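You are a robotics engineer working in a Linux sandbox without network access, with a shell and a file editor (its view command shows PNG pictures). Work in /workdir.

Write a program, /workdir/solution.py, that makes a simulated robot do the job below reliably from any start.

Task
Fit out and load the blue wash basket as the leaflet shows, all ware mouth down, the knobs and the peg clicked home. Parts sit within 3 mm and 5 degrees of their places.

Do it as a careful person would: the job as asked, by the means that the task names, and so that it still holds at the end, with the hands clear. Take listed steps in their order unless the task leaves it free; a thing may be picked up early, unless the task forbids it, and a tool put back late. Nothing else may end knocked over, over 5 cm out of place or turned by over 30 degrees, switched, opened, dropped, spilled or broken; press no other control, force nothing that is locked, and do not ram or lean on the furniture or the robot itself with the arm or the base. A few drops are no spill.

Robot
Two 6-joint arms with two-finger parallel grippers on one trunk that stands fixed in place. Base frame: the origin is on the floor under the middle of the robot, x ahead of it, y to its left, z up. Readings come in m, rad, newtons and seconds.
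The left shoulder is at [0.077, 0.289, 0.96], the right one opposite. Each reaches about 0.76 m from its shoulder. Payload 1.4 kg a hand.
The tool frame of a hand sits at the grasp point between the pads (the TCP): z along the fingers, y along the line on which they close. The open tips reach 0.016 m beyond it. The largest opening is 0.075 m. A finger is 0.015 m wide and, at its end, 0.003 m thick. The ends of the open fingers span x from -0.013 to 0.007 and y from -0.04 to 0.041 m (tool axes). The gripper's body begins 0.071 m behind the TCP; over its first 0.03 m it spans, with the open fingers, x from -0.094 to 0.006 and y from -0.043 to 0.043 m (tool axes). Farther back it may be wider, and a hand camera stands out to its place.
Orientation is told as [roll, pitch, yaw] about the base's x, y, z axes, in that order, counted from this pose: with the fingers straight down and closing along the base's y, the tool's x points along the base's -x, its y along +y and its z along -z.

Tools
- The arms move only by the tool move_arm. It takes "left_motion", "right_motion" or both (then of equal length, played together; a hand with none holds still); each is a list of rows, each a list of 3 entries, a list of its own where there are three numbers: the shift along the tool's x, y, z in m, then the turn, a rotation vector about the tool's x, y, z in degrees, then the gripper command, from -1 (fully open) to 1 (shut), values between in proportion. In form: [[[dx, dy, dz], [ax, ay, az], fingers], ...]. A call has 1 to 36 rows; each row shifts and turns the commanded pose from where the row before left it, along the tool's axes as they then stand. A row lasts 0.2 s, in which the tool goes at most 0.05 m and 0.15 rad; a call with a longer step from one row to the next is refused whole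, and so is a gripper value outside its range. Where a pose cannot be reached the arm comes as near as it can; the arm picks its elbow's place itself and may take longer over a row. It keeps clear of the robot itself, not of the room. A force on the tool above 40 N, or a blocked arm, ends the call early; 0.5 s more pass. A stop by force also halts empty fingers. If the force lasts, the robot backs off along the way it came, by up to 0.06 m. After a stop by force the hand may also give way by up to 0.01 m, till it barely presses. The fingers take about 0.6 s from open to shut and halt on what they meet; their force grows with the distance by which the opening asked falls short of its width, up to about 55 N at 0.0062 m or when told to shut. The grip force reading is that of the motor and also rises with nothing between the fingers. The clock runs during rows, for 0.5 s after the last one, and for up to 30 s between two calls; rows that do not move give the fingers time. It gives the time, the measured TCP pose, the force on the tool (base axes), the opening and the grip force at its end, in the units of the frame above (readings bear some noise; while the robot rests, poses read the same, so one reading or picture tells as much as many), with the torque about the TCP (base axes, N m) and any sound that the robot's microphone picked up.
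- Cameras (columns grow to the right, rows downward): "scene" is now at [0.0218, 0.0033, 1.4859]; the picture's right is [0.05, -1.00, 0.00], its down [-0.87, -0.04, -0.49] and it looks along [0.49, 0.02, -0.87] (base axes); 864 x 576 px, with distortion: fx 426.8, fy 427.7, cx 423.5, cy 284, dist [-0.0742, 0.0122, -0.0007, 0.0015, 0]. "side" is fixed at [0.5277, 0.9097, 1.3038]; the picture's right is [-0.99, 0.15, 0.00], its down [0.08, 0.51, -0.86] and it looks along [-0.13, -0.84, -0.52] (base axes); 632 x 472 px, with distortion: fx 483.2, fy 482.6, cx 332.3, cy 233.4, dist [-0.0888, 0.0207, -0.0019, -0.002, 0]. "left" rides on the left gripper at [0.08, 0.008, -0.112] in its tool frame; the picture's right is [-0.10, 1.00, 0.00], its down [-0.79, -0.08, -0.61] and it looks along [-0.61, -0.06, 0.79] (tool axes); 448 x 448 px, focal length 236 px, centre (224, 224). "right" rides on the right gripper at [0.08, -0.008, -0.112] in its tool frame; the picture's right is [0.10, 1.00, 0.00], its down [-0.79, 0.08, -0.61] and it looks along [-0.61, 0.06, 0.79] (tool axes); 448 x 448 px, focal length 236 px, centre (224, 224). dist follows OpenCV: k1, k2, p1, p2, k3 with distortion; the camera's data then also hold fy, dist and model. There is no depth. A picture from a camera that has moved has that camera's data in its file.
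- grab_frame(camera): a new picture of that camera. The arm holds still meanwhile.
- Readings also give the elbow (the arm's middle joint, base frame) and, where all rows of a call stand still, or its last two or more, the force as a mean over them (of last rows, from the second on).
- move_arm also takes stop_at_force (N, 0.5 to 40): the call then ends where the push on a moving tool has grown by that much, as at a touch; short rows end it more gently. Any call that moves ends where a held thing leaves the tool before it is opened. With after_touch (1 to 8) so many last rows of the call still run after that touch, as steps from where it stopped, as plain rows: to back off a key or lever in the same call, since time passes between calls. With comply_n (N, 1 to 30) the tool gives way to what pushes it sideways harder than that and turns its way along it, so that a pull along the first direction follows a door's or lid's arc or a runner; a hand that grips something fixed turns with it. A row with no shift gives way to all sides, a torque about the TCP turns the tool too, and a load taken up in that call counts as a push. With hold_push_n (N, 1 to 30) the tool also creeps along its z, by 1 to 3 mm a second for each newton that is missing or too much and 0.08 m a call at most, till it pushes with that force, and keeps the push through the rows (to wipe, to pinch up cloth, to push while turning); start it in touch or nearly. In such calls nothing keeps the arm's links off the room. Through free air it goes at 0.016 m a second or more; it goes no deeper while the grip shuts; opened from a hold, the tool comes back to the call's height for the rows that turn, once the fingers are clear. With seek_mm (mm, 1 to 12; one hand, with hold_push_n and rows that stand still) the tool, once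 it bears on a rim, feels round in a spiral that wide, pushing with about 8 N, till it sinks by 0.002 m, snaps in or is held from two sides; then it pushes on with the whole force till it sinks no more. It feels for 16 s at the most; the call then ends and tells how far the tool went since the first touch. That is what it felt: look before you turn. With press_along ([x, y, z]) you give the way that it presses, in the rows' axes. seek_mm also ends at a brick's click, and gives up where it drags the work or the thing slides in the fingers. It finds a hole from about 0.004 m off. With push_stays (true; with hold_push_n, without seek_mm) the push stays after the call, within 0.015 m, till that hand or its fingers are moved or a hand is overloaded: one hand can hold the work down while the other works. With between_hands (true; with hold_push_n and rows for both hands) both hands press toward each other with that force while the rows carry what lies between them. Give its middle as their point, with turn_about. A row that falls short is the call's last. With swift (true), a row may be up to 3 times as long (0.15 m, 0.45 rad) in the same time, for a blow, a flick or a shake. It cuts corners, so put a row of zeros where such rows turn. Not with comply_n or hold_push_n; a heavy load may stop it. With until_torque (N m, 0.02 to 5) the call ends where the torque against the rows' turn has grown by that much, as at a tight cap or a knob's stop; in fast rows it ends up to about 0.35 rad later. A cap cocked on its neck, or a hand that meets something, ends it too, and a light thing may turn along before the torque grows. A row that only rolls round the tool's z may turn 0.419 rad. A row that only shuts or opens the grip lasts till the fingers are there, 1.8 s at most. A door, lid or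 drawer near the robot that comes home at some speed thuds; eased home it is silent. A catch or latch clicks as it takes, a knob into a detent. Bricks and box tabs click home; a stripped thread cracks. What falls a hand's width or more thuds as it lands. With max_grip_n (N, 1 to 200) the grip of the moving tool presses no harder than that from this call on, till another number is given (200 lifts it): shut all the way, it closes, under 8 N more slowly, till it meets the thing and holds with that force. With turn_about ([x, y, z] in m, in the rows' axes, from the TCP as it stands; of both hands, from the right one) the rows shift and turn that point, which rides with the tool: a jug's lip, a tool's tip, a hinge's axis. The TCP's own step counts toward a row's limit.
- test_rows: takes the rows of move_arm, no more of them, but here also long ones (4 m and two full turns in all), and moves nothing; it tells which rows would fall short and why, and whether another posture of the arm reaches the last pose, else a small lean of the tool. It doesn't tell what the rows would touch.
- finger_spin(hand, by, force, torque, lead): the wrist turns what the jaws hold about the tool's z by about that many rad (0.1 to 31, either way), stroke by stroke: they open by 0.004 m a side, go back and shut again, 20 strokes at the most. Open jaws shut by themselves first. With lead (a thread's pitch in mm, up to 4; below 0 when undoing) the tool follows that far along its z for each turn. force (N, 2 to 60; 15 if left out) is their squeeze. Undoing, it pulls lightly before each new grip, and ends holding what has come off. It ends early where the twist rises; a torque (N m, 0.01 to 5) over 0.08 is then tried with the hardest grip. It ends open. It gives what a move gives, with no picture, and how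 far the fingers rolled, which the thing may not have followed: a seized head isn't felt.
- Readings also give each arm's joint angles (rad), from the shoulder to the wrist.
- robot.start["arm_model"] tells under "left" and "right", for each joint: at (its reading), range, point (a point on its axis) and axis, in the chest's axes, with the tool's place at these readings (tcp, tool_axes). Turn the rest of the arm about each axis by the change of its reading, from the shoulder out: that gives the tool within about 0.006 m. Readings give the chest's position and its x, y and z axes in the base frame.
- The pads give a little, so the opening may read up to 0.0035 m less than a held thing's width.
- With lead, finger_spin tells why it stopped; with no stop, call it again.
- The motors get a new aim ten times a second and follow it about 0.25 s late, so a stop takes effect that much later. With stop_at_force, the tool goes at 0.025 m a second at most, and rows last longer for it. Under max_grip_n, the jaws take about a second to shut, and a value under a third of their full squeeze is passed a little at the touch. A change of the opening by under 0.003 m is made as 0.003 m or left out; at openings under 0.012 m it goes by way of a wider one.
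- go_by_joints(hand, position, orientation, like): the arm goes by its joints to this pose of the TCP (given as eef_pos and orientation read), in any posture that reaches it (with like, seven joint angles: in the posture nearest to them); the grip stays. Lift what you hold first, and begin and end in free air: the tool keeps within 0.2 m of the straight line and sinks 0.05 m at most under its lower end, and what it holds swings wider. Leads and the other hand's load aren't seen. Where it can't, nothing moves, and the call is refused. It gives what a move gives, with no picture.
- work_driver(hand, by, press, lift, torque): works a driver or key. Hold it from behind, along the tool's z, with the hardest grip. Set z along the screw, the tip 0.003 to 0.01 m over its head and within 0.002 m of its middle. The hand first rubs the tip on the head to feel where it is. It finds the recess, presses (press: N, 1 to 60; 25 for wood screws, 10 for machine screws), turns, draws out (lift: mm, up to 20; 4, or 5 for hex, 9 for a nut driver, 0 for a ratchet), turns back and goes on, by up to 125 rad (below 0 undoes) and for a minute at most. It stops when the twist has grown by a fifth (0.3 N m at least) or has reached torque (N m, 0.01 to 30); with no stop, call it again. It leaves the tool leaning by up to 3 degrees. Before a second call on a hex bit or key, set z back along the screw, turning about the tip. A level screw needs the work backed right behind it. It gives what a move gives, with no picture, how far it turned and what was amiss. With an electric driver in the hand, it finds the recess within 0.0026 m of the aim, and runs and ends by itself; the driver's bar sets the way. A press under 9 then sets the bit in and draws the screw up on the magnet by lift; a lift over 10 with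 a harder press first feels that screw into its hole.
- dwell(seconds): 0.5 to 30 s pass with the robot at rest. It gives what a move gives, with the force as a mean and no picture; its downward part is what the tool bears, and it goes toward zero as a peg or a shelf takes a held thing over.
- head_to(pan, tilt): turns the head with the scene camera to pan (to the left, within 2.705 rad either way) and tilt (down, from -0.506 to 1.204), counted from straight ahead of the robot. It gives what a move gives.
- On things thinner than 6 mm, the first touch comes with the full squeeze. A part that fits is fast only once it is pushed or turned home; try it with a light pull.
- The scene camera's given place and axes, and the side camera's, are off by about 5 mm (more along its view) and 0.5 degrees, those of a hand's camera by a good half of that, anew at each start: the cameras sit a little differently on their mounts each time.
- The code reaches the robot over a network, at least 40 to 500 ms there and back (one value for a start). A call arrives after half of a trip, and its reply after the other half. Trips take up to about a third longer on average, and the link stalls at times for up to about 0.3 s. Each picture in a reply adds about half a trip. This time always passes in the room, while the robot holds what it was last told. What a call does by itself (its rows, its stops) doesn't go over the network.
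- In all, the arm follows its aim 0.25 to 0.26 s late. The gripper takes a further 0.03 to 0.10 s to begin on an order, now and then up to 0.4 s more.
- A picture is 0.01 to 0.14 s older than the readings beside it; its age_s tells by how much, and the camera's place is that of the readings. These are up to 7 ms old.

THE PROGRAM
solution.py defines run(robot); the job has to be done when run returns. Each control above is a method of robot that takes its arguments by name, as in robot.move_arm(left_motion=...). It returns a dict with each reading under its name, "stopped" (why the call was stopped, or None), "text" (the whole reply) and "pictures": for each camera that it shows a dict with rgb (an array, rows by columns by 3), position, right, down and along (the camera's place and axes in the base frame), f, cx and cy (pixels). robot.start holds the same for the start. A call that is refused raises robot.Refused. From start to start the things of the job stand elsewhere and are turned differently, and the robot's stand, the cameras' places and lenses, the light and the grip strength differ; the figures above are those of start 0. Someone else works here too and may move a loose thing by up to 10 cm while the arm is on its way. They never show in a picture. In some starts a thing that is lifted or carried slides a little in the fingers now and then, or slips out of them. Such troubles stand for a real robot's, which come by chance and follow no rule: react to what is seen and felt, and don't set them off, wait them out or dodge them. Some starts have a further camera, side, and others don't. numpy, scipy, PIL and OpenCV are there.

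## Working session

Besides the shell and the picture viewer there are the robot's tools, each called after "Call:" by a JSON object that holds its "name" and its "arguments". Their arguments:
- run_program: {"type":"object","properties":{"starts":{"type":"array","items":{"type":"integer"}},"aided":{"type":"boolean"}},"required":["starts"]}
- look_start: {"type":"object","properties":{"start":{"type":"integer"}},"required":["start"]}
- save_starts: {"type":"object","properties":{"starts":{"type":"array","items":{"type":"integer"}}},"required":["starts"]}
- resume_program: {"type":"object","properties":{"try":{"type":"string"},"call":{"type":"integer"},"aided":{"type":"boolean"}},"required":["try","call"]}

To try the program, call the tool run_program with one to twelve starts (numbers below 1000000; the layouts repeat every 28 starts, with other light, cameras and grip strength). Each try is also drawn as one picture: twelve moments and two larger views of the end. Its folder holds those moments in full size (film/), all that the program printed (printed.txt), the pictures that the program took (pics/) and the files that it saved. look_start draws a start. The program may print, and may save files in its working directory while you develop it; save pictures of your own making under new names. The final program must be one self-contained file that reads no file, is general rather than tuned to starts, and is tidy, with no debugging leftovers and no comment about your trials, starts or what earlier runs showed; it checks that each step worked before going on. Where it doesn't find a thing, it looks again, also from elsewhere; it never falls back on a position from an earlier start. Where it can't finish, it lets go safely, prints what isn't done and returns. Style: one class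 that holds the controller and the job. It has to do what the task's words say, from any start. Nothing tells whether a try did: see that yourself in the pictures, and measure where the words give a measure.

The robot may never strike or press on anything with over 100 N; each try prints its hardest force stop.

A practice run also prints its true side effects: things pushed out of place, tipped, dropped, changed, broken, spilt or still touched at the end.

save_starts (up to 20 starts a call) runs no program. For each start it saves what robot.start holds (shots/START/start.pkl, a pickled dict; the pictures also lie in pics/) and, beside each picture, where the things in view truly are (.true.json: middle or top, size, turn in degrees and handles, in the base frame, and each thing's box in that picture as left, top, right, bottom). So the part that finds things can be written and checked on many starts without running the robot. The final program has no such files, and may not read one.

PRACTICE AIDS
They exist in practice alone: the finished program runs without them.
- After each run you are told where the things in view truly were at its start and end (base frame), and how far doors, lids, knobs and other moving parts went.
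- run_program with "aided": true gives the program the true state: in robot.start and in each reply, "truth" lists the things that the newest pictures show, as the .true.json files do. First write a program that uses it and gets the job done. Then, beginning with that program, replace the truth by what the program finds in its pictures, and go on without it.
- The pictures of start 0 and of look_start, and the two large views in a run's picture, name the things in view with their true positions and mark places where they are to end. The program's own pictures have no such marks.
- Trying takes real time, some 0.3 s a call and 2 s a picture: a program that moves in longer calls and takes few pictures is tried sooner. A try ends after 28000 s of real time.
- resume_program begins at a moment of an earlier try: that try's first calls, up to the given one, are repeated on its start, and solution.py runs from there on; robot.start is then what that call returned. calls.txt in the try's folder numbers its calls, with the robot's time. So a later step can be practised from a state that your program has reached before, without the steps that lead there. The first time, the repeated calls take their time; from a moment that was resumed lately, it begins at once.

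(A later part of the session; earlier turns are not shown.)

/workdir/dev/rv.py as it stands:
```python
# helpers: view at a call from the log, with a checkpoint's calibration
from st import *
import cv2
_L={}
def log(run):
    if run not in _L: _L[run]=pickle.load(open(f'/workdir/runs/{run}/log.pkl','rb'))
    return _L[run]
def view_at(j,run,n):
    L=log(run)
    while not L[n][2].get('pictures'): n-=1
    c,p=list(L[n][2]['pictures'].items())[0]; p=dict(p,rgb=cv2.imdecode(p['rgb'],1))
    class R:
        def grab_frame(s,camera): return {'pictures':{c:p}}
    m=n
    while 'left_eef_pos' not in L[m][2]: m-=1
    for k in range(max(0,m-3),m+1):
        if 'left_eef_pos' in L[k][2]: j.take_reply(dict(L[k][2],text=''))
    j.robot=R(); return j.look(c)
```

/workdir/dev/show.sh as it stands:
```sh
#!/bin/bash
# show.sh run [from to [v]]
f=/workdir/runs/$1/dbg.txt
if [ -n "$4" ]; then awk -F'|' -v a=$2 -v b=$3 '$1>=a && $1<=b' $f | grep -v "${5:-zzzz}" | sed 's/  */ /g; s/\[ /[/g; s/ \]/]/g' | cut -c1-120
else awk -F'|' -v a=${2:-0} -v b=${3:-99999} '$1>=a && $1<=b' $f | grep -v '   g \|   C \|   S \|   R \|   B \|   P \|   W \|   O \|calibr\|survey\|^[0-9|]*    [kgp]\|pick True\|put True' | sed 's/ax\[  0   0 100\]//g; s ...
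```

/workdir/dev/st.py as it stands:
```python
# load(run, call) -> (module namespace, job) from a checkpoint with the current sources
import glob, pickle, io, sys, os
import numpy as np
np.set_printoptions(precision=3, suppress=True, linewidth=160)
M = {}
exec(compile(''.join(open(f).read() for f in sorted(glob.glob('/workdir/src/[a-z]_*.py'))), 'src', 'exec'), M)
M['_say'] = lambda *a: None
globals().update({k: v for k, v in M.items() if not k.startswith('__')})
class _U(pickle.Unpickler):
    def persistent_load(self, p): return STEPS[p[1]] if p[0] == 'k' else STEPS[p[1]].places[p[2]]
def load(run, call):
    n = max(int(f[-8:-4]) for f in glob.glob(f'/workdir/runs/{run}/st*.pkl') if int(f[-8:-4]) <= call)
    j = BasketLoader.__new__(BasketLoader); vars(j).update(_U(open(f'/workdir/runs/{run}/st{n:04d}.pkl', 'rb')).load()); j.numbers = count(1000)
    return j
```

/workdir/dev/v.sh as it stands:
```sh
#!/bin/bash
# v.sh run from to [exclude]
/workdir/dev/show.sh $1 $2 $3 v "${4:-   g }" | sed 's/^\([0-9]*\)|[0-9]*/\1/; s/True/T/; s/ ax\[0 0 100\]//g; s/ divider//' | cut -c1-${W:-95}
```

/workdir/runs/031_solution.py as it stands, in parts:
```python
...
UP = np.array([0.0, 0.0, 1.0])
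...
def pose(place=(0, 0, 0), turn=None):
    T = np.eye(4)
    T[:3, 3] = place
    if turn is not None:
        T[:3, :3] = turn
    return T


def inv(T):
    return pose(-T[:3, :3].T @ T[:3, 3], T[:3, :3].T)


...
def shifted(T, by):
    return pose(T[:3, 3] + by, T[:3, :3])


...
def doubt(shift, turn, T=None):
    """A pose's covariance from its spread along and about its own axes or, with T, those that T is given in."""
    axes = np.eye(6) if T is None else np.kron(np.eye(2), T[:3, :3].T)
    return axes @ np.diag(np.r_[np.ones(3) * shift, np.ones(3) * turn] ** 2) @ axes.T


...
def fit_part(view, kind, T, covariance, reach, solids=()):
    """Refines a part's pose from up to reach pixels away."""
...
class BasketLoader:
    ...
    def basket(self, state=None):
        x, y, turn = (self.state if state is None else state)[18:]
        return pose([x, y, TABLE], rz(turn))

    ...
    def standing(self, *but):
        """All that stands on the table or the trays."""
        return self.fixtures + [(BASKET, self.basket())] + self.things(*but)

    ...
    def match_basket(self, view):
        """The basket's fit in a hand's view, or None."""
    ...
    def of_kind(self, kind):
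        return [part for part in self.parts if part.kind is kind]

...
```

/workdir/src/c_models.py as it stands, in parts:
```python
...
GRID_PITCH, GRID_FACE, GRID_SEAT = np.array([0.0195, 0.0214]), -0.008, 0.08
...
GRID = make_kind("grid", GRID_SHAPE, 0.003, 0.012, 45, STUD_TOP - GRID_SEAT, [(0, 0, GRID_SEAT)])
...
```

```bash
cd /workdir; F='Push\|CHECK.*True \[\|drag\|holder\|calibrate'; for s in 285 274; do echo == $s; dev/show.sh 031_start$s | grep -v "$F" | cut -c1-170 | head -42; done
```

```text
== 285
13 refind True [575 144 740] 170
53 examine knob True [418 -199 758] 1.97 lift 13 hole -3
57 examine knob True [361 -116 750] 1.82 lift 13 hole -6
61 examine peg True [364 -217 750] ax[-100 4 -5] 1.70 lift 13
61 PLAN peg [364 -217 750] ax[-100 4 -5] right tilt -60 w20 cost 15 -> stage [424 67 758] ax[-86 52 0]
67 INJECT row 5 of 6
68 SOUND heard: thud
72 lift False roll 3 gone
72 put False
78 examine peg False [363 -218 764] 0.90 lift 72
99 search peg False []
119 search peg False []
139 search peg False []
159 search peg False []
159 STEP peg False
159 PLAN grid [624 433 761] left tilt 25 w60 cost 2 -> place [444 96 833]
169 pick False open 72.9 F 0
174 examine grid True [621 452 761] x[0 100 0] 1.77 lift 13
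174 PLAN grid [621 452 761] left tilt 31 w60 cost 2 -> place [444 96 833]
210 STEP grid True
210 PLAN knob [359 -120 750] left tilt 10 w22 cost 3 -> place [447 208 835]
239 SOUND heard: snap
243 CHECK knob True click 
243 PLAN knob [420 -199 758] right tilt 10 w22 cost 3 -> place [443 -16 835]
253 INJECT row 0 of 20
255 put False
256 set_aside True
262 examine knob True [420 -201 758] 1.98 lift 13 hole -5
262 PLAN knob [420 -201 758] right tilt 18 w22 cost 4 -> place [443 -16 835]
289 SOUND heard: snap
293 CHECK knob True click 
293 STEP knob True
== 274
48 examine knob True [477 -218 758] 1.95 lift 13 hole -20
52 examine knob True [416 -197 750] 1.81 lift 13 hole -12
56 examine peg True [441 -305 757] ax[49 -87 0] 1.80 lift 13
56 PLAN None
56 STEP peg False
56 PLAN grid [681 382 761] left tilt 36 w60 cost 5 -> place [503 38 833]
67 pick False open 73.0 F 0
72 examine grid True [678 398 761] x[5 100 0] 1.82 lift 13
72 PLAN grid [678 398 761] left tilt 40 w60 cost 5 -> place [503 38 833]
115 STEP grid True
115 PLAN knob [417 -198 750] left tilt 36 w22 cost 9 -> stage [421 191 750]
130 INJECT row 1 of 31
131 SOUND heard: thud
132 SOUND heard: thud
132 put False
133 set_aside True
140 examine knob False [419 -203 750] 0.90 lift 13
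143 search knob True ['[480 -221 758] ', '[610 -144 760] ax[18 -98 0]']
147 examine knob True [602 -149 776] ax[-89 -44 14] 1.08 lift 72
147 PLAN knob [480 -221 758] right tilt 43 w22 cost 10 -> stage [421 191 750]
175 examine knob True [423 194 750] 1.93 lift 13 hole -13
175 PLAN knob [423 194 750] left tilt 10 w22 cost 3 -> place [508 149 835]
201 SOUND heard: snap
205 CHECK knob True click 
205 PLAN None
205 STEP knob False
```

```bash
cd /workdir; F='Push\|CHECK.*True \[\|drag\|holder\|calibrate'; for s in 272 275; do echo == $s; dev/show.sh 031_start$s | grep -v "$F" | cut -c1-150 | head -64; done
```

```text
== 272
48 examine knob True [412 -265 758] 1.96 lift 13 hole -15
52 examine knob True [372 -121 752] ax[-42 91 -3] 1.92 lift 13
56 examine peg True [415 -226 758] ax[-88 -48 5] 1.87 lift 13
56 PLAN peg [415 -226 758] ax[-88 -48 5] right tilt -90 w20 cost 14 -> stage [432 -9 758] ax[-86 52 0]
62 INJECT row 5 of 6
67 lift False roll -11 gone
67 put False
73 examine peg True [416 -226 757] ax[-87 -49 5] 1.88 lift 13
73 PLAN peg [416 -226 757] ax[-87 -49 5] right tilt nan w31 cost 16 -> stage [432 -9 758] ax[-48 88 0]
100 examine peg True [426 -12 759] ax[-47 88 2] 1.62 lift 13
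100 PLAN peg [426 -12 759] ax[-47 88 2] right tilt 75 w20 cost 6 -> place [340 23 794]
121 swung 60 [-0.7 0.2 9.4]
130 swung 5 [-1.9 -0.1 8.8]
133 SOUND hed as far as the arm can: row 21 (row 21: the arm would meet the robot's body; short by 0.01 m and 
333 put False
335 SOUND heard: thud
336 set_aside True
342 examine peg False [344 21 812] 0.90 lift 72
362 search peg False []
382 search peg False []
402 search peg False []
422 search peg False []
422 STEP peg False
422 PLAN grid [635 354 761] left tilt 25 w60 cost 1 -> place [452 21 833]
433 INJECT row 1 of 28
435 put False
436 set_aside True
442 examine grid True [625 359 761] x[-4 100 0] 1.60 lift 72
442 PLAN grid [625 359 761] left tilt 18 w60 cost 1 -> place [452 21 833]
449 pick False open 74.4 F 0
454 examine grid True [627 360 761] x[-4 100 0] 0.97 lift 72
454 PLAN grid [627 360 761] left tilt 31 w60 cost 2 -> place [452 21 833]
491 STEP grid True
491 PLAN knob [413 -264 758] right tilt 10 w22 cost 7 -> stage [407 -171 758]
517 examine knob True [407 -171 758] 1.95 lift 13 hole -7
517 PLAN knob [407 -171 758] left tilt 25 w22 cost 4 -> place [455 133 835]
549 SOUND heard: snap
553 CHECK knob True click 
553 PLAN knob [373 -121 752] ax[-40 92 -3] left tilt -75 w22 cost 22 -> stage [407 -171 758]
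562 lift True roll 5 held
579 examine knob True [403 -172 758] 1.93 lift 13 hole -25
579 PLAN knob [403 -172 758] right tilt 10 w22 cost 3 -> place [450 -91 835]
603 SOUND heard: snap
607 CHECK knob True click 
607 STEP knob True
== 275
48 examine knob True [410 -232 758] 1.93 lift 13 hole -12
52 examine knob True [384 -398 758] 1.92 lift 13 hole -17
56 examine peg True [339 -230 748] ax[96 26 -11] 1.60 lift 13
56 PLAN peg [339 -230 748] ax[96 26 -11] right tilt 90 w20 cost 7 -> place [329 4 794]
66 put False
77 set_aside True
82 examine peg True [338 -231 748] ax[96 26 -9] 1.71 lift 13
82 PLAN peg [338 -231 748] ax[96 26 -9] right tilt 90 w20 cost 10 -> place [329 4 794]
101 swung 33 [-1. -0. 9.2]
109 swung 27 [-1.2 0.2 9.5]
116 swung 19 [-1.3 0.2 9.6]
145 SOUND ched as far as the arm can: row 6 (row 6: the arm would meet the robot's body; short by 0.003 m and 
145 SOUND heard: snap
146 SOUND ached as far as the arm can: row 1 (row 1: the arm would meet the robot's body; short by 0.048 m and
149 SOUND ched as far as the arm can: row 1 (row 1: the arm would meet the robot's body; short by 0.034 m and 
150 CHECK peg True click 
150 STEP peg True
150 PLAN grid [665 334 761] left tilt 31 w60 cost 3 -> place [440 0 833]
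388 put False
400 set_aside True
405 examine grid True [666 343 761] x[-2 100 0] 1.72 lift 13
405 PLAN grid [666 343 761] left tilt 36 w60 cost 3 -> place [440 0 833]
627 put False
639 set_aside True
644 examine grid True [669 345 761] x[-2 100 0] 1.60 lift 72
644 PLAN grid [669 345 761] left tilt 40 w60 cost 5 -> place [440 0 833]
678 STEP grid True
678 PLAN knob [410 -232 758] right tilt 25 w22 cost 4 -> place [436 103 835]
701 CAP
```

```bash
cd /workdir; W=130 dev/v.sh 031_start272 128 180 '   B \|   W ' | head -60; W=130 dev/v.sh 031_start272 325 340 '   B \|   W '; W=150 dev/v.sh 031_start275 140 150 '   B \|   W '
```

```text
128 g T [1.3 0.5 1.1][0. -0.4 -0.1] z74.7 [-0.1 0.6 -1.1]
130 R [(66, 0.26, 14), (54, 0.26, 14), (45, 0.27, 14), (35, 0.32, 15), (28, 0.46, 22), (6, 0.81, 38), (6, 0.85, 38),
130 swung 5 [-1.9 -0.1 8.8]
130 P r peg right T 0.72 n41 s0.2 [-0.1 -0.1 -0.][0.3 0.1 0.2]
132 P r peg right T 0.93 n43 s0.1 [-0. 0. -0.1][0.1 -0.3 0.]
133 SOUND hed as far as the arm can: row 21 (row 21: the arm would meet the robot's body; short by 0.01 m and 0.035 
134 g sync left T [0.1 -0. -0.1][-0. 0. -0.]
136 P l peg right T 0.76 n9 s-0.1 [0.2 0. 0.2][-0. 0.1 0.]
136 O T [[-2.3, 1.8, 28.1]]
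137 g T [0.2 0.8 -0.1][0. -0.1 0.] z88.0 [-0.3 -0.2 -0.2]
138 P r peg right T 0.87 n40 s0.1 [-0.1 0. -0.1][-0. -0.1 0.]
139 P l peg right T 0.80 n13 s0.2 [-0.4 -0.1 -0.3][0. -0.1 -0.]
139 O T [[-0.9, 0.2, 23.9]]
140 g T [2.7 3.2 3.4][0.8 -0.7 -0.1] z86.8 [-0.5 0.2 -0.4]
145 C T 5 [-0.1 -0.7 6.4] yaw 0.2 [0.3 0.2 0.8]
146 Push 3 T [-0.3 -0.1 -1.7][0. 0.1 -0.] z76.0 [-0.9 0.3 1.9]
147 P r peg right T 0.74 n36 s0.9 [-0.5 -0.1 -0.][-0.1 0.6 0.]
148 P l peg right T 0.91 n14 s-0.1 [0.5 0.3 -0.7][0. 0.1 0.]
148 O T [[-1.3, -0.3, 11.9]]
149 g T [-0.5 -0.4 -3.6][-0.2 0.4 -0.3] z86.4 [-0.6 0.8 -0.5]
150 g T [0.3 0.1 -1.1][-0. 0.1 0.1] z87.9 [-0.4 0.6 -0.7]
151 g T [0.7 0.7 -0.1][0.2 -0.3 -0.1] z83.9 [0.4 0.2 0.8]
156 C T 5 [-0.8 0.3 5.1] yaw -0.0 [-1.6 -1.2 2.1]
157 Push 3 T [-0.2 -0.1 -1.2][0. -0. 0.] z75.8 [0.1 -1.1 3.8]
158 P r peg right T 0.81 n38 s0.6 [0. 0. 0.2][-0.2 0.6 -0.]
159 P l peg right T 0.94 n15 s0.0 [0.1 -0. 0.3][-0.1 0. -0.]
159 O T [[-1.4, -0.5, 11.9]]
160 g T [-0.5 -0.2 1.2][-0. 0.1 0.] z90.7 [0.8 -0.2 -1.]
161 g T [-0.1 1.3 2.][0.4 -0.3 0.1] z90.5 [-1.5 -2. -0.2]
162 g T [0.5 -0. -1.][-0.1 -0.1 0.] z82.5 [-0.1 0.1 0.3]
165 C T 3 [0.2 -0.8 8.1] yaw 0.1 [0.4 0.5 2.9]
166 Push 3 T [-0.7 -0.5 -1.][-0. 0.1 0.] z78.6 [-0.7 -0.4 3.8]
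167 P r peg right T 0.71 n33 s0.1 [0.2 -0. 0.2][0.1 -0.1 -0.1]
168 P l peg right T 0.80 n18 s-0.6 [-7. -1.4 7.2][-0.1 -0.1 -0.]
168 O T [[-6.0, -2.8, 22.0]]
169 g T [-5.7 -1.2 -2.6][-0.6 1.2 0.] z79.6 [-1.6 -0.9 0.3]
170 g T [1.3 -0.5 0.4][-0. 0.1 -0.2] z81.6 [-0.1 0. -0.9]
171 P r peg right T 0.71 n33 s-0.6 [2.3 0.4 -1.6][0.6 -1.5 0.]
172 P l peg right T 0.80 n15 s0.1 [1.8 0.9 -2.6][-0. 0.5 -0.]
172 O T [[6.5, 2.3, 20.6]]
173 g T [1.1 1.3 0.6][0.2 -0.3 -0.3] z80.9 [-0.8 0. 0.9]
176 C T 3 [-0.3 0.6 10.7] yaw -0.2 [1.7 0.4 2.6]
177 Push 3 T [0.2 -0.1 -0.1][-0. -0.1 -0.] z78.9 [-0.3 0.2 5.2]
178 P r peg right T 0.80 n36 s-0.3 [0.5 -0.2 -0.2][0.2 -0.6 0.1]
179 P l peg right T 0.72 n11 s-0.3 [1.1 0.4 -1.3][0.1 -0.3 0.]
179 O T [[2.9, 2.5, 17.5]]
180 g T [-0.3 -0.3 -2.3][-0.1 0.2 -0.2] z85.4 [-0.3 -1.1 0.]
325 g T [-0.1 -0.6 -0.1][-0.1 0. -0.1] z82.4 [0.3 -0.1 1.]
329 C T 4 [-0.3 -1.2 9.1] yaw -0.2 [-0.8 -1.4 3.4]
330 Push 3 T [-0.1 -0.1 -0.2][-0. 0. -0.] z79.5 [0.2 0.1 5.7]
331 P r peg right T 0.85 n40 s0.1 [-0. 0.1 0.1][-0.1 -0.3 -0.1]
332 P l peg right False 0.00 n0 s9.0 [0. 0. 0.][0. 0. 0.]
332 O T [[2.4, -3.8, 16.4]]
333 g T [-1.4 -1.3 -4.6][-0.4 0.3 0.] z83.9 [0.9 0. 0.2]
333 put False
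334 g T [1.6 1.6 4.1][0.4 -0.3 0.] z80.1 [-0.5 -0.5 0.7]
335 SOUND heard: thud
336 g T [0.7 -0.1 -0.1][0.1 -0.1 -0.1] z123.0 [0.7 0.7 -0.5]
336 set_aside T
141 C T 7 [0.1 1.2 2.5] yaw 0.1 [-0.6 -1.1 1.6]
142 Push 3 T [-0.2 -0.4 -1.2][0.1 0.2 -0.] z73.0 [-0.5 -0.2 4.6]
143 P r peg right T 0.81 n27 s0.3 [0.1 -0.1 0.2][0. 0. -0.]
144 P l peg right T 0.94 n11 s0.2 [0.1 0. -0.1][-0. -0. 0.]
144 O T [[-0.1, -0.0, 9.3]]
145 SOUND ched as far as the arm can: row 6 (row 6: the arm would meet the robot's body; short by 0.003 m and 0.017 
145 SOUND heard: snap
145 Push 22 False [-1.4 -1.2 -1.8][-0.3 0.4 0.] z61.7 [-2. -1.7 23.2]
146 SOUND ached as far as the arm can: row 1 (row 1: the arm would meet the robot's body; short by 0.048 m and 0.14 
146 Push 3 False [-0.4 0.2 -0.1][0.1 0.1 0.] z61.6 [-1.5 -0.3 22.9]
147 put T
149 SOUND ched as far as the arm can: row 1 (row 1: the arm would meet the robot's body; short by 0.034 m and 0.105 
149 g False [-2.5 -3. -51.4][-0.7 0.6 -0.] z18.6 [0.2 1. 0.4]
150 CHECK peg T click 
150 STEP peg T
150 PLAN grid [665 334 761] left tilt 31 w60 cost 3 -> place [440 0 833] t0
```

```bash
cd /workdir; W=120 dev/v.sh 031_start275 150 240 '   g \|   B ' | head -70
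```

```text
150 CHECK peg T click 
150 STEP peg T
150 PLAN grid [665 334 761] left tilt 31 w60 cost 3 -> place [440 0 833] t0
153 P l grid table T 0.79 n501 s0.2 [-1.1 7.8 -1.1][0.7 0.2 -0.2]
155 P l grid table T 0.80 n504 s0.1 [-0.1 -0.3 0.2][0.1 0. 0.1]
159 pick T open 59.6 F 43
161 P l grid left T 0.78 n426 s0.2 [-0.7 -0.2 -0.1][0.1 0. -0.1]
165 P l grid left T 0.90 n491 s0.2 [-0. -0. -0.][-0. 0.1 0.]
168 W r T 0.64 0.55 n385
168 P r grid left T 0.54 n340 s0.1 [1.8 1.3 -3.1][0.8 0.4 0.1]
168 O T [[-1.8, 1.8, 23.4], [-2.2, 1.8, 29.1]]
173 P l grid left T 0.90 n492 s0.2 [-0.2 0. 0.3][-0.1 -0.2 -0.]
174 W r T 0.64 0.53 n409
174 P r grid left T 0.55 n343 s0.1 [1.7 2.5 -2.3][-0. 0.6 -0.2]
174 O T [[1.7, 1.9, 29.1], [2.6, 1.8, 28.5]]
179 C T 4 [-0.9 -0.5 10.9] yaw -0.1 [1.3 -0.6 -1.9]
180 Push 3 T [-6.4 5. -10.1][1.4 1.7 -0.1] z120.2 [0.2 -0.3 2.8]
181 P l grid left T 0.91 n496 s0.2 [-0.2 -0. 0.3][-0. -0.3 0.]
182 W r T 0.60 0.54 n290
182 P r grid left T 0.55 n355 s0.3 [2. -0.6 -1.2][0. -1. -0.7]
182 O T [[-8.2, 4.3, 11.6], [-3.8, 4.1, 15.1]]
190 C T 5 [-1. 1.7 -0.2] yaw -0.1 [-0.3 0.4 0.8]
191 Push 3 T [-0.5 0.7 -0.9][0.3 0.1 -0.3] z118.2 [-0.9 0.6 5.8]
192 P l grid left T 0.90 n491 s0.2 [-0.1 -0. 0.1][0. 0.6 0.1]
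193 W r T 0.63 0.53 n299
193 P r grid left T 0.70 n448 s0.3 [-0.9 -7.5 2.8][-0. -0.5 -1.6]
193 O T [[-7.3, -4.6, 13.7], [1.5, -5.2, 17.5]]
203 C T 6 [1.7 1.3 2.2] yaw 0.1 [-1.1 0.8 0.4]
204 Push 3 T [-1.5 1.3 -1.3][0.6 0.2 -0.7] z119.8 [-0.5 -0.5 3.7]
205 P l grid left T 0.91 n498 s0.2 [0.1 0. -0.3][0. 0.3 0.2]
206 W r T 0.67 0.55 n330
206 P r grid left T 0.78 n494 s0.2 [-1.1 -4.6 1.6][-0.5 0. -1.3]
206 O T [[-2.7, -1.9, 13.9], [4.9, -2.3, 18.2]]
209 P l grid left T 0.89 n484 s0.2 [0.1 0. -0.2][0. 0. 0.1]
210 W r T 0.69 0.58 n452
210 P r grid left T 0.77 n470 s0.1 [-1. -1.9 0.3][-0.3 0.2 -0.4]
210 O T [[-1.1, 0.3, 32.2], [-0.6, 0.3, 30.6]]
217 C T 6 [1.8 0.7 1.4] yaw 0.2 [-1.3 1.4 -0.3]
218 Push 3 T [-1.1 -0.1 -0.8][0.2 0. -0.1] z119.7 [0.3 -0.7 3.4]
219 P l grid left T 0.90 n493 s0.2 [0.1 0. -0.][0. -0.1 0.]
220 W r T 0.66 0.56 n320
220 P r grid left T 0.79 n495 s0.1 [1.4 -0.2 1.3][-0.1 -0.2 -0.2]
220 O T [[3.2, 2.3, 12.3], [3.3, 2.2, 18.9]]
229 C T 6 [0.8 0. 4.2] yaw 0.1 [-2.1 0.7 2.2]
230 Push 3 T [-0.9 1.3 -1.5][0.6 0.3 -0.7] z121.8 [0.8 -2.9 4.6]
231 P l grid left T 0.90 n492 s0.2 [-0.1 0. -0.1][0. 0.1 0.]
232 W r T 0.68 0.60 n345
232 P r grid left T 0.80 n507 s0.1 [-1. -0.7 0.5][0. 0. -0.1]
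232 O T [[-3.3, 3.2, 14.9], [-0.5, 3.0, 19.0]]
240 C T 4 [1.1 -0.2 4.5] yaw -0.4 [0.1 -2.2 1.8]
```

```bash
cd /workdir; sed -n '/^def track_part/,/^def [a-z]/p;/^def fit_part/,/^def [a-z]/p' src/e_find.py src/d_vision.py; python3 -c "
import pickle
L=pickle.load(open('runs/031_start275/log.pkl','rb'))
print(L[145][2]['text'][-420:]); print(L[146][2]['text'][-420:])
import cv2,numpy as np
def o(r,f,box,s):
    im=cv2.imread(f'runs/{r}/{f}'); x,y,w,h=box; return cv2.resize(im[y:y+h,x:x+w],None,fx=s,fy=s,interpolation=cv2.INTER_AREA)
a=[o('031_start275',f,(130,200,640,440),0.75) for f in ('o0181_Pl.jpg','o0182_Pr.jpg','o0220_Pr.jpg')]
b=[o('031_start272',f,(350,240,240,220),1.5) for f in ('o0159_Pl.jpg','o0168_Pl.jpg','o0172_Pl.jpg','o0179_Pl.jpg')]
cv2.imwrite('v/a.png',np.vstack([np.hstack(a),np.hstack(b)]))
"
```

```text
def fit_part(view, kind, T, covariance, reach, solids=()):
    """Refines a part's pose from up to reach pixels away."""
    reaches, colour = [r for r in (24, 16, 11, 7, 4.5) if r <= reach] + [3], kind.form.colour
    fit = Record(T=T)
    if kind is GRID:
        edges = kind.form.edges
        for stage in (reaches, [3, 2, 2]):
            bars = edges[:, :3] - 0.0025 * edges[:, 6:]
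            pixels = project(view, fit.T, bars)
            pixels = pixels[is_valid(view, pixels) & ~hidden(view.T[:3, 3], apply(fit.T, bars), solids)]
            grey = np.median(sample(view.rgb, pixels), axis=0) if len(pixels) else 0
            image = -np.sqrt(((contrast(view, "grey") - grey) ** 2).sum(2) + 25)
            fit = fit_edges(view, image, visible_edges(view, edges, kind.form), fit.T, covariance, stage, solids, T, 14)
    else:
        for stage, image in ((reaches, colour), ([2.5, 2], "steel" if kind.round else colour)):
            fit = fit_edges(view, contrast(view, image), lambda T: outline(view, kind.form.hulls, T, 2.5), fit.T,
                            covariance, stage, solids, T, 14)
    fit.prior, fit.covariance = covariance, np.linalg.inv(np.linalg.inv(covariance) + fit.information)
    return fit


def colour_share(view, kind, fit):
def track_part(view, kind, T, covariance, loose, solids=()):
    """The best fit near the expected pose or, when one is clearly better, as far off as loose allows.

    A divider's long edges fit wherever it lies along them, so its ends count apart.
    """
    best, slides = None, (0.015, -0.015, 0.03, -0.03) if kind in DIVIDERS and loose[0, 0] > 0.005**2 else ()
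    for reach, share, slide in [(7, 0, 0), (11, 0.25, 0), (24, 1, 0)] + [(16, 1, slide) for slide in slides]:
        fit = fit_part(view, kind, T @ pose([slide, 0, 0]), covariance + share * loose, reach, solids)
        fit.score *= 0.5 + 0.5 * colour_share(view, kind, fit)
        if slides and fit.count:
            ends = np.abs(fit.points[:, 0]) > 0.094
            fit.score *= 0.5 + 0.5 * (fit.found[ends].sum() + 0.5) / (ends.sum() + 1)
        if best is None or fit.score > best.score + 0.12 and fit.count > best.count:
            best = fit
        if best.score > 0.7 or not loose.any():
            break
    return best


def find_part(view, kind, turns, support, lift, allowed, known, fallen):
7, 0.562, 1.805, 0.719]
right_elbow: [0.167, -0.1711, 1.1788]
right hand out of reach, approached as far as the arm can: row 6 (row 6: the arm would meet the robot's body; short by 0.003 m and 0.017 rad)
right joints allow a turn about the tool's z of: [0.0, -2.967]
chest position: [-0.0002, 0.0001, 0.9601]
chest axes: [[1.0, 0.0, 0.0003], [0.0, 1.0, 0.0], [-0.0003, 0.0, 1.0]]
head pan, tilt: [0.099, 1.0]
heard: snap
593, 0.0, 1.77, 0.564, 1.805, 0.719]
right_elbow: [0.167, -0.1711, 1.1788]
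right hand out of reach, approached as far as the arm can: row 1 (row 1: the arm would meet the robot's body; short by 0.048 m and 0.14 rad)
right joints allow a turn about the tool's z of: [0.0, -2.967]
chest position: [-0.0002, 0.0001, 0.9601]
chest axes: [[1.0, 0.0, 0.0003], [0.0, 1.0, 0.0], [-0.0003, 0.0, 1.0]]
head pan, tilt: [0.099, 1.0]
```

View /workdir/v/a.png

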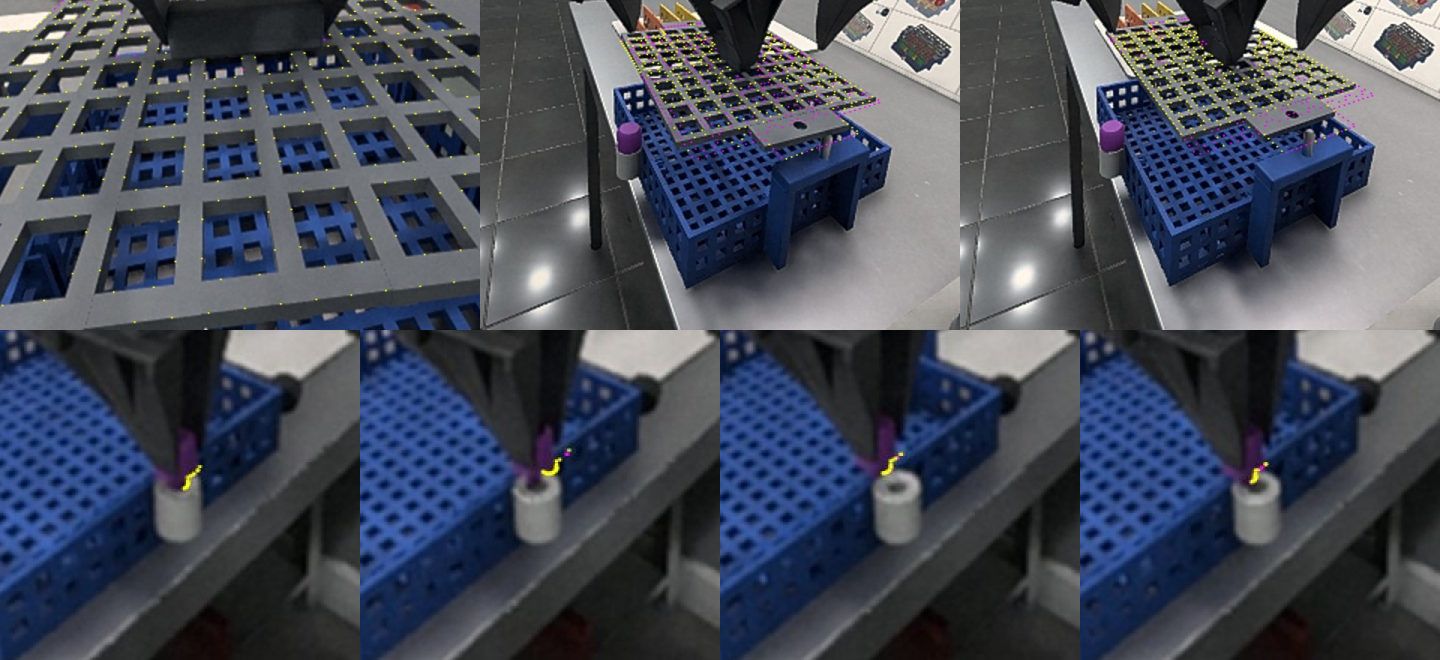

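```bash
cd /workdir/dev; cat smoke.py; sed -n '/^def fit_edges/,/^def [a-z]/p' ../src/d_vision.py; for r in ../runs/0{28,29,31}_start*; do grep -h ' P . grid' $r/dbg.txt | awk -v r=${r#../runs/} '{k=$3 $5; if(k!=p){s=s" "k":"} p=k; s=s" "$7} END{print r,s}' | cut -c1-200; done
```

```text
# smoke.py RUN [n]: plays a run's replies to the current solution.py till they diverge
import sys,pickle,os,cv2,numpy as np,io
run=sys.argv[1]; os.chdir('/workdir'); L=pickle.load(open(f'runs/{run}/log.pkl','rb'))[:int((sys.argv+[9999])[2])]
G={'_SAVE':False,'__name__':'sol'}; exec(open('solution.py').read(),G); G['_OUT']=open(os.devnull,'w')
class R:
    start=dict(L[0][2],pictures={}); n=0
    class Refused(Exception): pass
    def __getattr__(s,name):
        def call(**kw):
            R.n+=1
            if R.n>=len(L) or L[R.n][0]!=name: print('diverged',R.n,name); raise RuntimeError('cap')
            r=dict(L[R.n][2]); r['pictures']={c:{k:(cv2.imdecode(v,1) if k=='rgb' else v) for k,v in p.items()} for c,p in r['pictures'].items()}; return r
        return call
G['run'](R())
def fit_edges(view, image, model, T, covariance, reaches, solids=(), prior=None, strong=20.0):
    """Moves the pose T till the model's edge points lie on the image's edges.

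    model(T) gives the points and their normals; the covariance tells how far the pose may lie from the prior.
    Blur makes things look a little swollen or shrunk, so that is fitted too. The result holds the pose,
    the information that the image gave, and the share of the edges found.
    """
    prior, weight, swell = T if prior is None else prior, np.linalg.inv(covariance), 0.0
    result = Record(T=T, score=0.0, count=0, information=np.zeros((6, 6)))
    for reach in reaches:
        points, normals = model(T)
        pixels = project(view, T, points)
        seen = is_valid(view, pixels) & (apply(inv(view.T) @ T, points)[:, 2] > 0.02)
        seen[seen] = ~hidden(view.T[:3, 3], apply(T, points[seen]), solids)
        if seen.sum() < 8:
            return result
        points, normals, pixels = points[seen], normals[seen], pixels[seen]
        offset, strength = find_edges(view, image, pixels, normals, reach)
        target, trust = pixels + offset[:, None] * normals, np.clip(strength / strong, 0, 1) ** 2
        noise = 0.35 + 0.12 * reach
        for scale in (4 * noise, 2 * noise, noise, noise):
            C = inv(view.T) @ T
            p = apply(C, points)
            error = ((target - project(view, T, points)) * normals).sum(1)
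            g = np.c_[normals, -(normals * p[:, :2]).sum(1) / p[:, 2]] * view.f / p[:, 2:] @ C[:3, :3]
            J = np.c_[g, np.cross(points, g)]
            w = trust / (1 + ((error - swell) / scale) ** 2) ** 2 / noise**2 * min(0.5, 150 / len(points))
            share = w / (w.sum() + 1 / 0.8**2)
            weighted = (J - share @ J) * w[:, None]
            information = J.T @ weighted
            step = np.linalg.solve(information + weight, weighted.T @ error - weight @ to_vector(inv(prior) @ T))
            T, swell = T @ to_pose(step), share @ (error - J @ step)
        found = np.sqrt(trust) * np.exp(-0.5 * ((error - np.clip(swell, -0.8, 0.8)) / (1.5 * noise)) ** 2)
        result = Record(T=T, score=found.mean(), count=found.sum(), information=information,
                        points=points, pixels=pixels, normals=normals, found=found, swell=swell)
    return result

028_start230  ltable: 0.79 0.80 0.74 lleft: 0.76 0.90 rleft: 0.91 lleft: 0.89 rleft: 0.92 lleft: 0.90 rleft: 0.93 lbasket: 0.90 0.91
028_start231  ltable: 0.46 lleft: 0.38 0.86 rleft: 0.87 lleft: 0.88 rleft: 0.88 lleft: 0.86 rleft: 0.90 lbasket: 0.92 0.92
028_start233  ltable: 0.81 lleft: 0.83 0.91 rleft: 0.84 lleft: 0.89 rleft: 0.83 lleft: 0.90 rleft: 0.86 lbasket: 0.91 0.94
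028_start234  ltable: 0.77 lleft: 0.74 0.84 rleft: 0.80 lleft: 0.84 rleft: 0.80 lleft: 0.89 rleft: 0.85 lbasket: 0.90 0.93
029_start252  ltable: 0.79 lleft: 0.72 0.87 rleft: 0.89 lleft: 0.85 rleft: 0.89 lleft: 0.87 rleft: 0.89 lleft: 0.88 rleft: 0.89 lleft: 0.87 rleft: 0.88 lbasket: 0.92 0.91
029_start253  ltable: 0.78 0.78 lleft: 0.75 0.88 rleft: 0.85 lleft: 0.87 rleft: 0.86 lleft: 0.87 rleft: 0.86 lleft: 0.88 rleft: 0.88 lleft: 0.89 rleft: 0.88 lbasket: 0.91 0.91
029_start254  ltable: 0.84 0.84 lleft: 0.80 0.87 rleft: 0.91 lleft: 0.87 rleft: 0.91 lleft: 0.88 rleft: 0.92 lleft: 0.88 rleft: 0.92 lbasket: 0.93 0.89
029_start255  ltable: 0.78 lleft: 0.73 ltable: 0.80 lleft: 0.72 0.80 rleft: 0.92 lleft: 0.78 rleft: 0.91 lleft: 0.81 rleft: 0.92 lbasket: 0.88 0.87
029_start256  ltable: 0.75 0.75 lleft: 0.69 0.88 rleft: 0.76 lleft: 0.89 rleft: 0.75 lleft: 0.88 rleft: 0.79 lleft: 0.88 rleft: 0.75 lbasket: 0.91 0.94
029_start257  ltable: 0.79 lleft: 0.72 0.89 rleft: 0.86 lleft: 0.88 rleft: 0.88 lleft: 0.88 rleft: 0.88 lbasket: 0.90
029_start260  ltable: 0.79 0.81 lleft: 0.84 0.90 rleft: 0.94 lleft: 0.89 rleft: 0.92 lleft: 0.91 rleft: 0.92 lbasket: 0.91 0.94
029_start263  ltable: 0.82 0.82 lleft: 0.76 0.85 rleft: 0.79 lleft: 0.85 rleft: 0.79 lleft: 0.85 rleft: 0.81 lbasket: 0.93 0.90
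029_start264  ltable: 0.37 0.45 0.41 lleft: 0.41 0.39 rleft: 0.86 lleft: 0.41 rleft: 0.88 lleft: 0.39 rleft: 0.88 lbasket: 0.93 0.90
029_start265  ltable: 0.82 lleft: 0.76 0.90 rleft: 0.95 lleft: 0.91 rleft: 0.93 lleft: 0.91 rleft: 0.95 lbasket: 0.94 0.91
029_start266  ltable: 0.77 0.77 lleft: 0.72 0.87 rleft: 0.92 lleft: 0.87 rleft: 0.91 lleft: 0.88 rleft: 0.91 lbasket: 0.86 0.87
029_start267  ltable: 0.75 lleft: 0.72 0.86 rleft: 0.90 lleft: 0.86 rleft: 0.90 lleft: 0.86 rleft: 0.89 lbasket: 0.89 0.91
031_start268  ltable: 0.76 0.76 lleft: 0.74 0.90 rleft: 0.89 lleft: 0.88 rleft: 0.88 lleft: 0.91 rleft: 0.90 lleft: 0.91 rleft: 0.91 lbasket: 0.91 0.93
031_start269  ltable: 0.81 0.81 lleft: 0.71 0.89 rleft: 0.91 lleft: 0.90 rleft: 0.91 lleft: 0.89 rleft: 0.93 lbasket: 0.93 0.90
031_start270  ltable: 0.79 0.81 0.82 lleft: 0.79 0.91 rleft: 0.92 lleft: 0.91 rleft: 0.92 lleft: 0.92 rleft: 0.93 lbasket: 0.93 0.93
031_start271  ltable: 0.80 0.80 lleft: 0.78 0.91 rleft: 0.85 lleft: 0.91 rleft: 0.86 lleft: 0.91 rleft: 0.87 lbasket: 0.90 0.94
031_start272  ltable: 0.78 0.76 lleft: 0.73 ltable: 0.76 0.45 0.30 0.80 lleft: 0.78 0.90 rleft: 0.91 lleft: 0.89 rleft: 0.93 lleft: 0.89 rleft: 0.91 lbasket: 0.92 0.89
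031_start273  ltable: 0.80 0.81 lleft: 0.82 0.89 rleft: 0.89 lleft: 0.88 rleft: 0.89 lleft: 0.89 rleft: 0.91 lleft: 0.90 rleft: 0.91 lbasket: 0.91 0.93
031_start274  ltable: 0.69 0.69 0.83 lleft: 0.81 0.87 rleft: 0.91 lleft: 0.85 rleft: 0.90 lleft: 0.88 rleft: 0.92 lleft: 0.86 rleft: 0.91 lbasket: 0.93 0.91
031_start275  ltable: 0.79 0.80 lleft: 0.78 0.90 rleft: 0.54 lleft: 0.90 rleft: 0.55 lleft: 0.91 rleft: 0.55 lleft: 0.90 rleft: 0.70 lleft: 0.91 rleft: 0.78 lleft: 0.89 rleft: 0.77 lleft: 0.90 rleft: 
031_start276  ltable: 0.74 lleft: 0.77 ltable: 0.75 lleft: 0.76 0.87 rleft: 0.83 lleft: 0.87 rleft: 0.83 lleft: 0.88 rleft: 0.85 lbasket: 0.93 0.89
031_start277  ltable: 0.81 0.79 lleft: 0.79 0.90 rleft: 0.77 lleft: 0.88 rleft: 0.76 lleft: 0.86 rleft: 0.80 lleft: 0.88 rleft: 0.81 lbasket: 0.93 0.94
031_start285  ltable: 0.69 0.70 0.85 lleft: 0.82 0.90 rleft: 0.89 lleft: 0.89 rleft: 0.87 lleft: 0.92 rleft: 0.89 lbasket: 0.94 0.93
031_start293  ltable: 0.80 lleft: 0.73 0.86 rleft: 0.88 lleft: 0.86 rleft: 0.88 lleft: 0.86 rleft: 0.88 lbasket: 0.89 0.86
```

```bash
cd /workdir/dev; cat > t7.py <<'EOF'
from rv import *
import re,time
def test(run,n,h):
    j=load(run,n); g=j.of_kind(GRID)[0]
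    for a in j.arms.values(): a.local=np.eye(4)
    v=view_at(j,run,n); fit=j.match_basket(v); v.T=j.basket()@inv(fit.T)@v.T
    T=shifted(j.basket()@GRID.places[0],h*UP); res={}; t=time.time()
    for a,b in product((-0.65,0,0.65),repeat=2):
        f=fit_part(v,GRID,T@pose([a*GRID_PITCH[0],b*GRID_PITCH[1],0]),doubt(0.004,0.015),11,j.standing(g))
        res[(a,b)]=(round(float(f.score),2),int(f.count),((inv(T)@f.T)[:3,3]*1e3).round().astype(int).tolist())
    print(run,n,'t%.1f'%(time.time()-t),sorted(res.values(),reverse=True)[:6])
for run,ns in (('031_start275',(168,174,210)),('031_start277',None),('029_start256',None),('029_start263',None),('028_start234',None),('028_start230',None)):
    ns=ns or [int(l.split('|')[0]) for l in open(f'../runs/{run}/dbg.txt') if 'P r grid left' in l][:2]
    for n in ns: test(run,n,0.031)
EOF
export OMP_NUM_THREADS=1; python3 t7.py
```

```text
031_start275 168 t1.1 [(0.91, 556, [-8, -2, -2]), (0.79, 509, [11, -4, -2]), (0.76, 471, [-6, 19, -2]), (0.68, 414, [-7, 18, -3]), (0.67, 431, [13, 17, -3]), (0.54, 329, [-1, -14, 3])]
031_start275 174 t1.0 [(0.9, 545, [-7, 1, 1]), (0.78, 496, [12, -1, 2]), (0.57, 360, [14, 18, 2]), (0.56, 350, [-4, 3, -3]), (0.54, 331, [-11, -16, 0]), (0.53, 322, [-9, 18, -1])]
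031_start275 210 t0.9 [(0.77, 482, [0, -1, 1]), (0.75, 451, [-18, 20, 1]), (0.68, 452, [19, -1, 1]), (0.65, 409, [1, 20, 1]), (0.64, 387, [-14, -6, 1]), (0.52, 324, [-15, -13, -4])]Traceback (most recent call last):
  File "/workdir/dev/t7.py", line 14, in <module>
    for n in ns: test(run,n,0.031)
                 ~~~~^^^^^^^^^^^^^
  File "/workdir/dev/t7.py", line 6, in test
    v=view_at(j,run,n); fit=j.match_basket(v); v.T=j.basket()@inv(fit.T)@v.T
                                                                  ^^^^^
AttributeError: 'NoneType' object has no attribute 'T'
```

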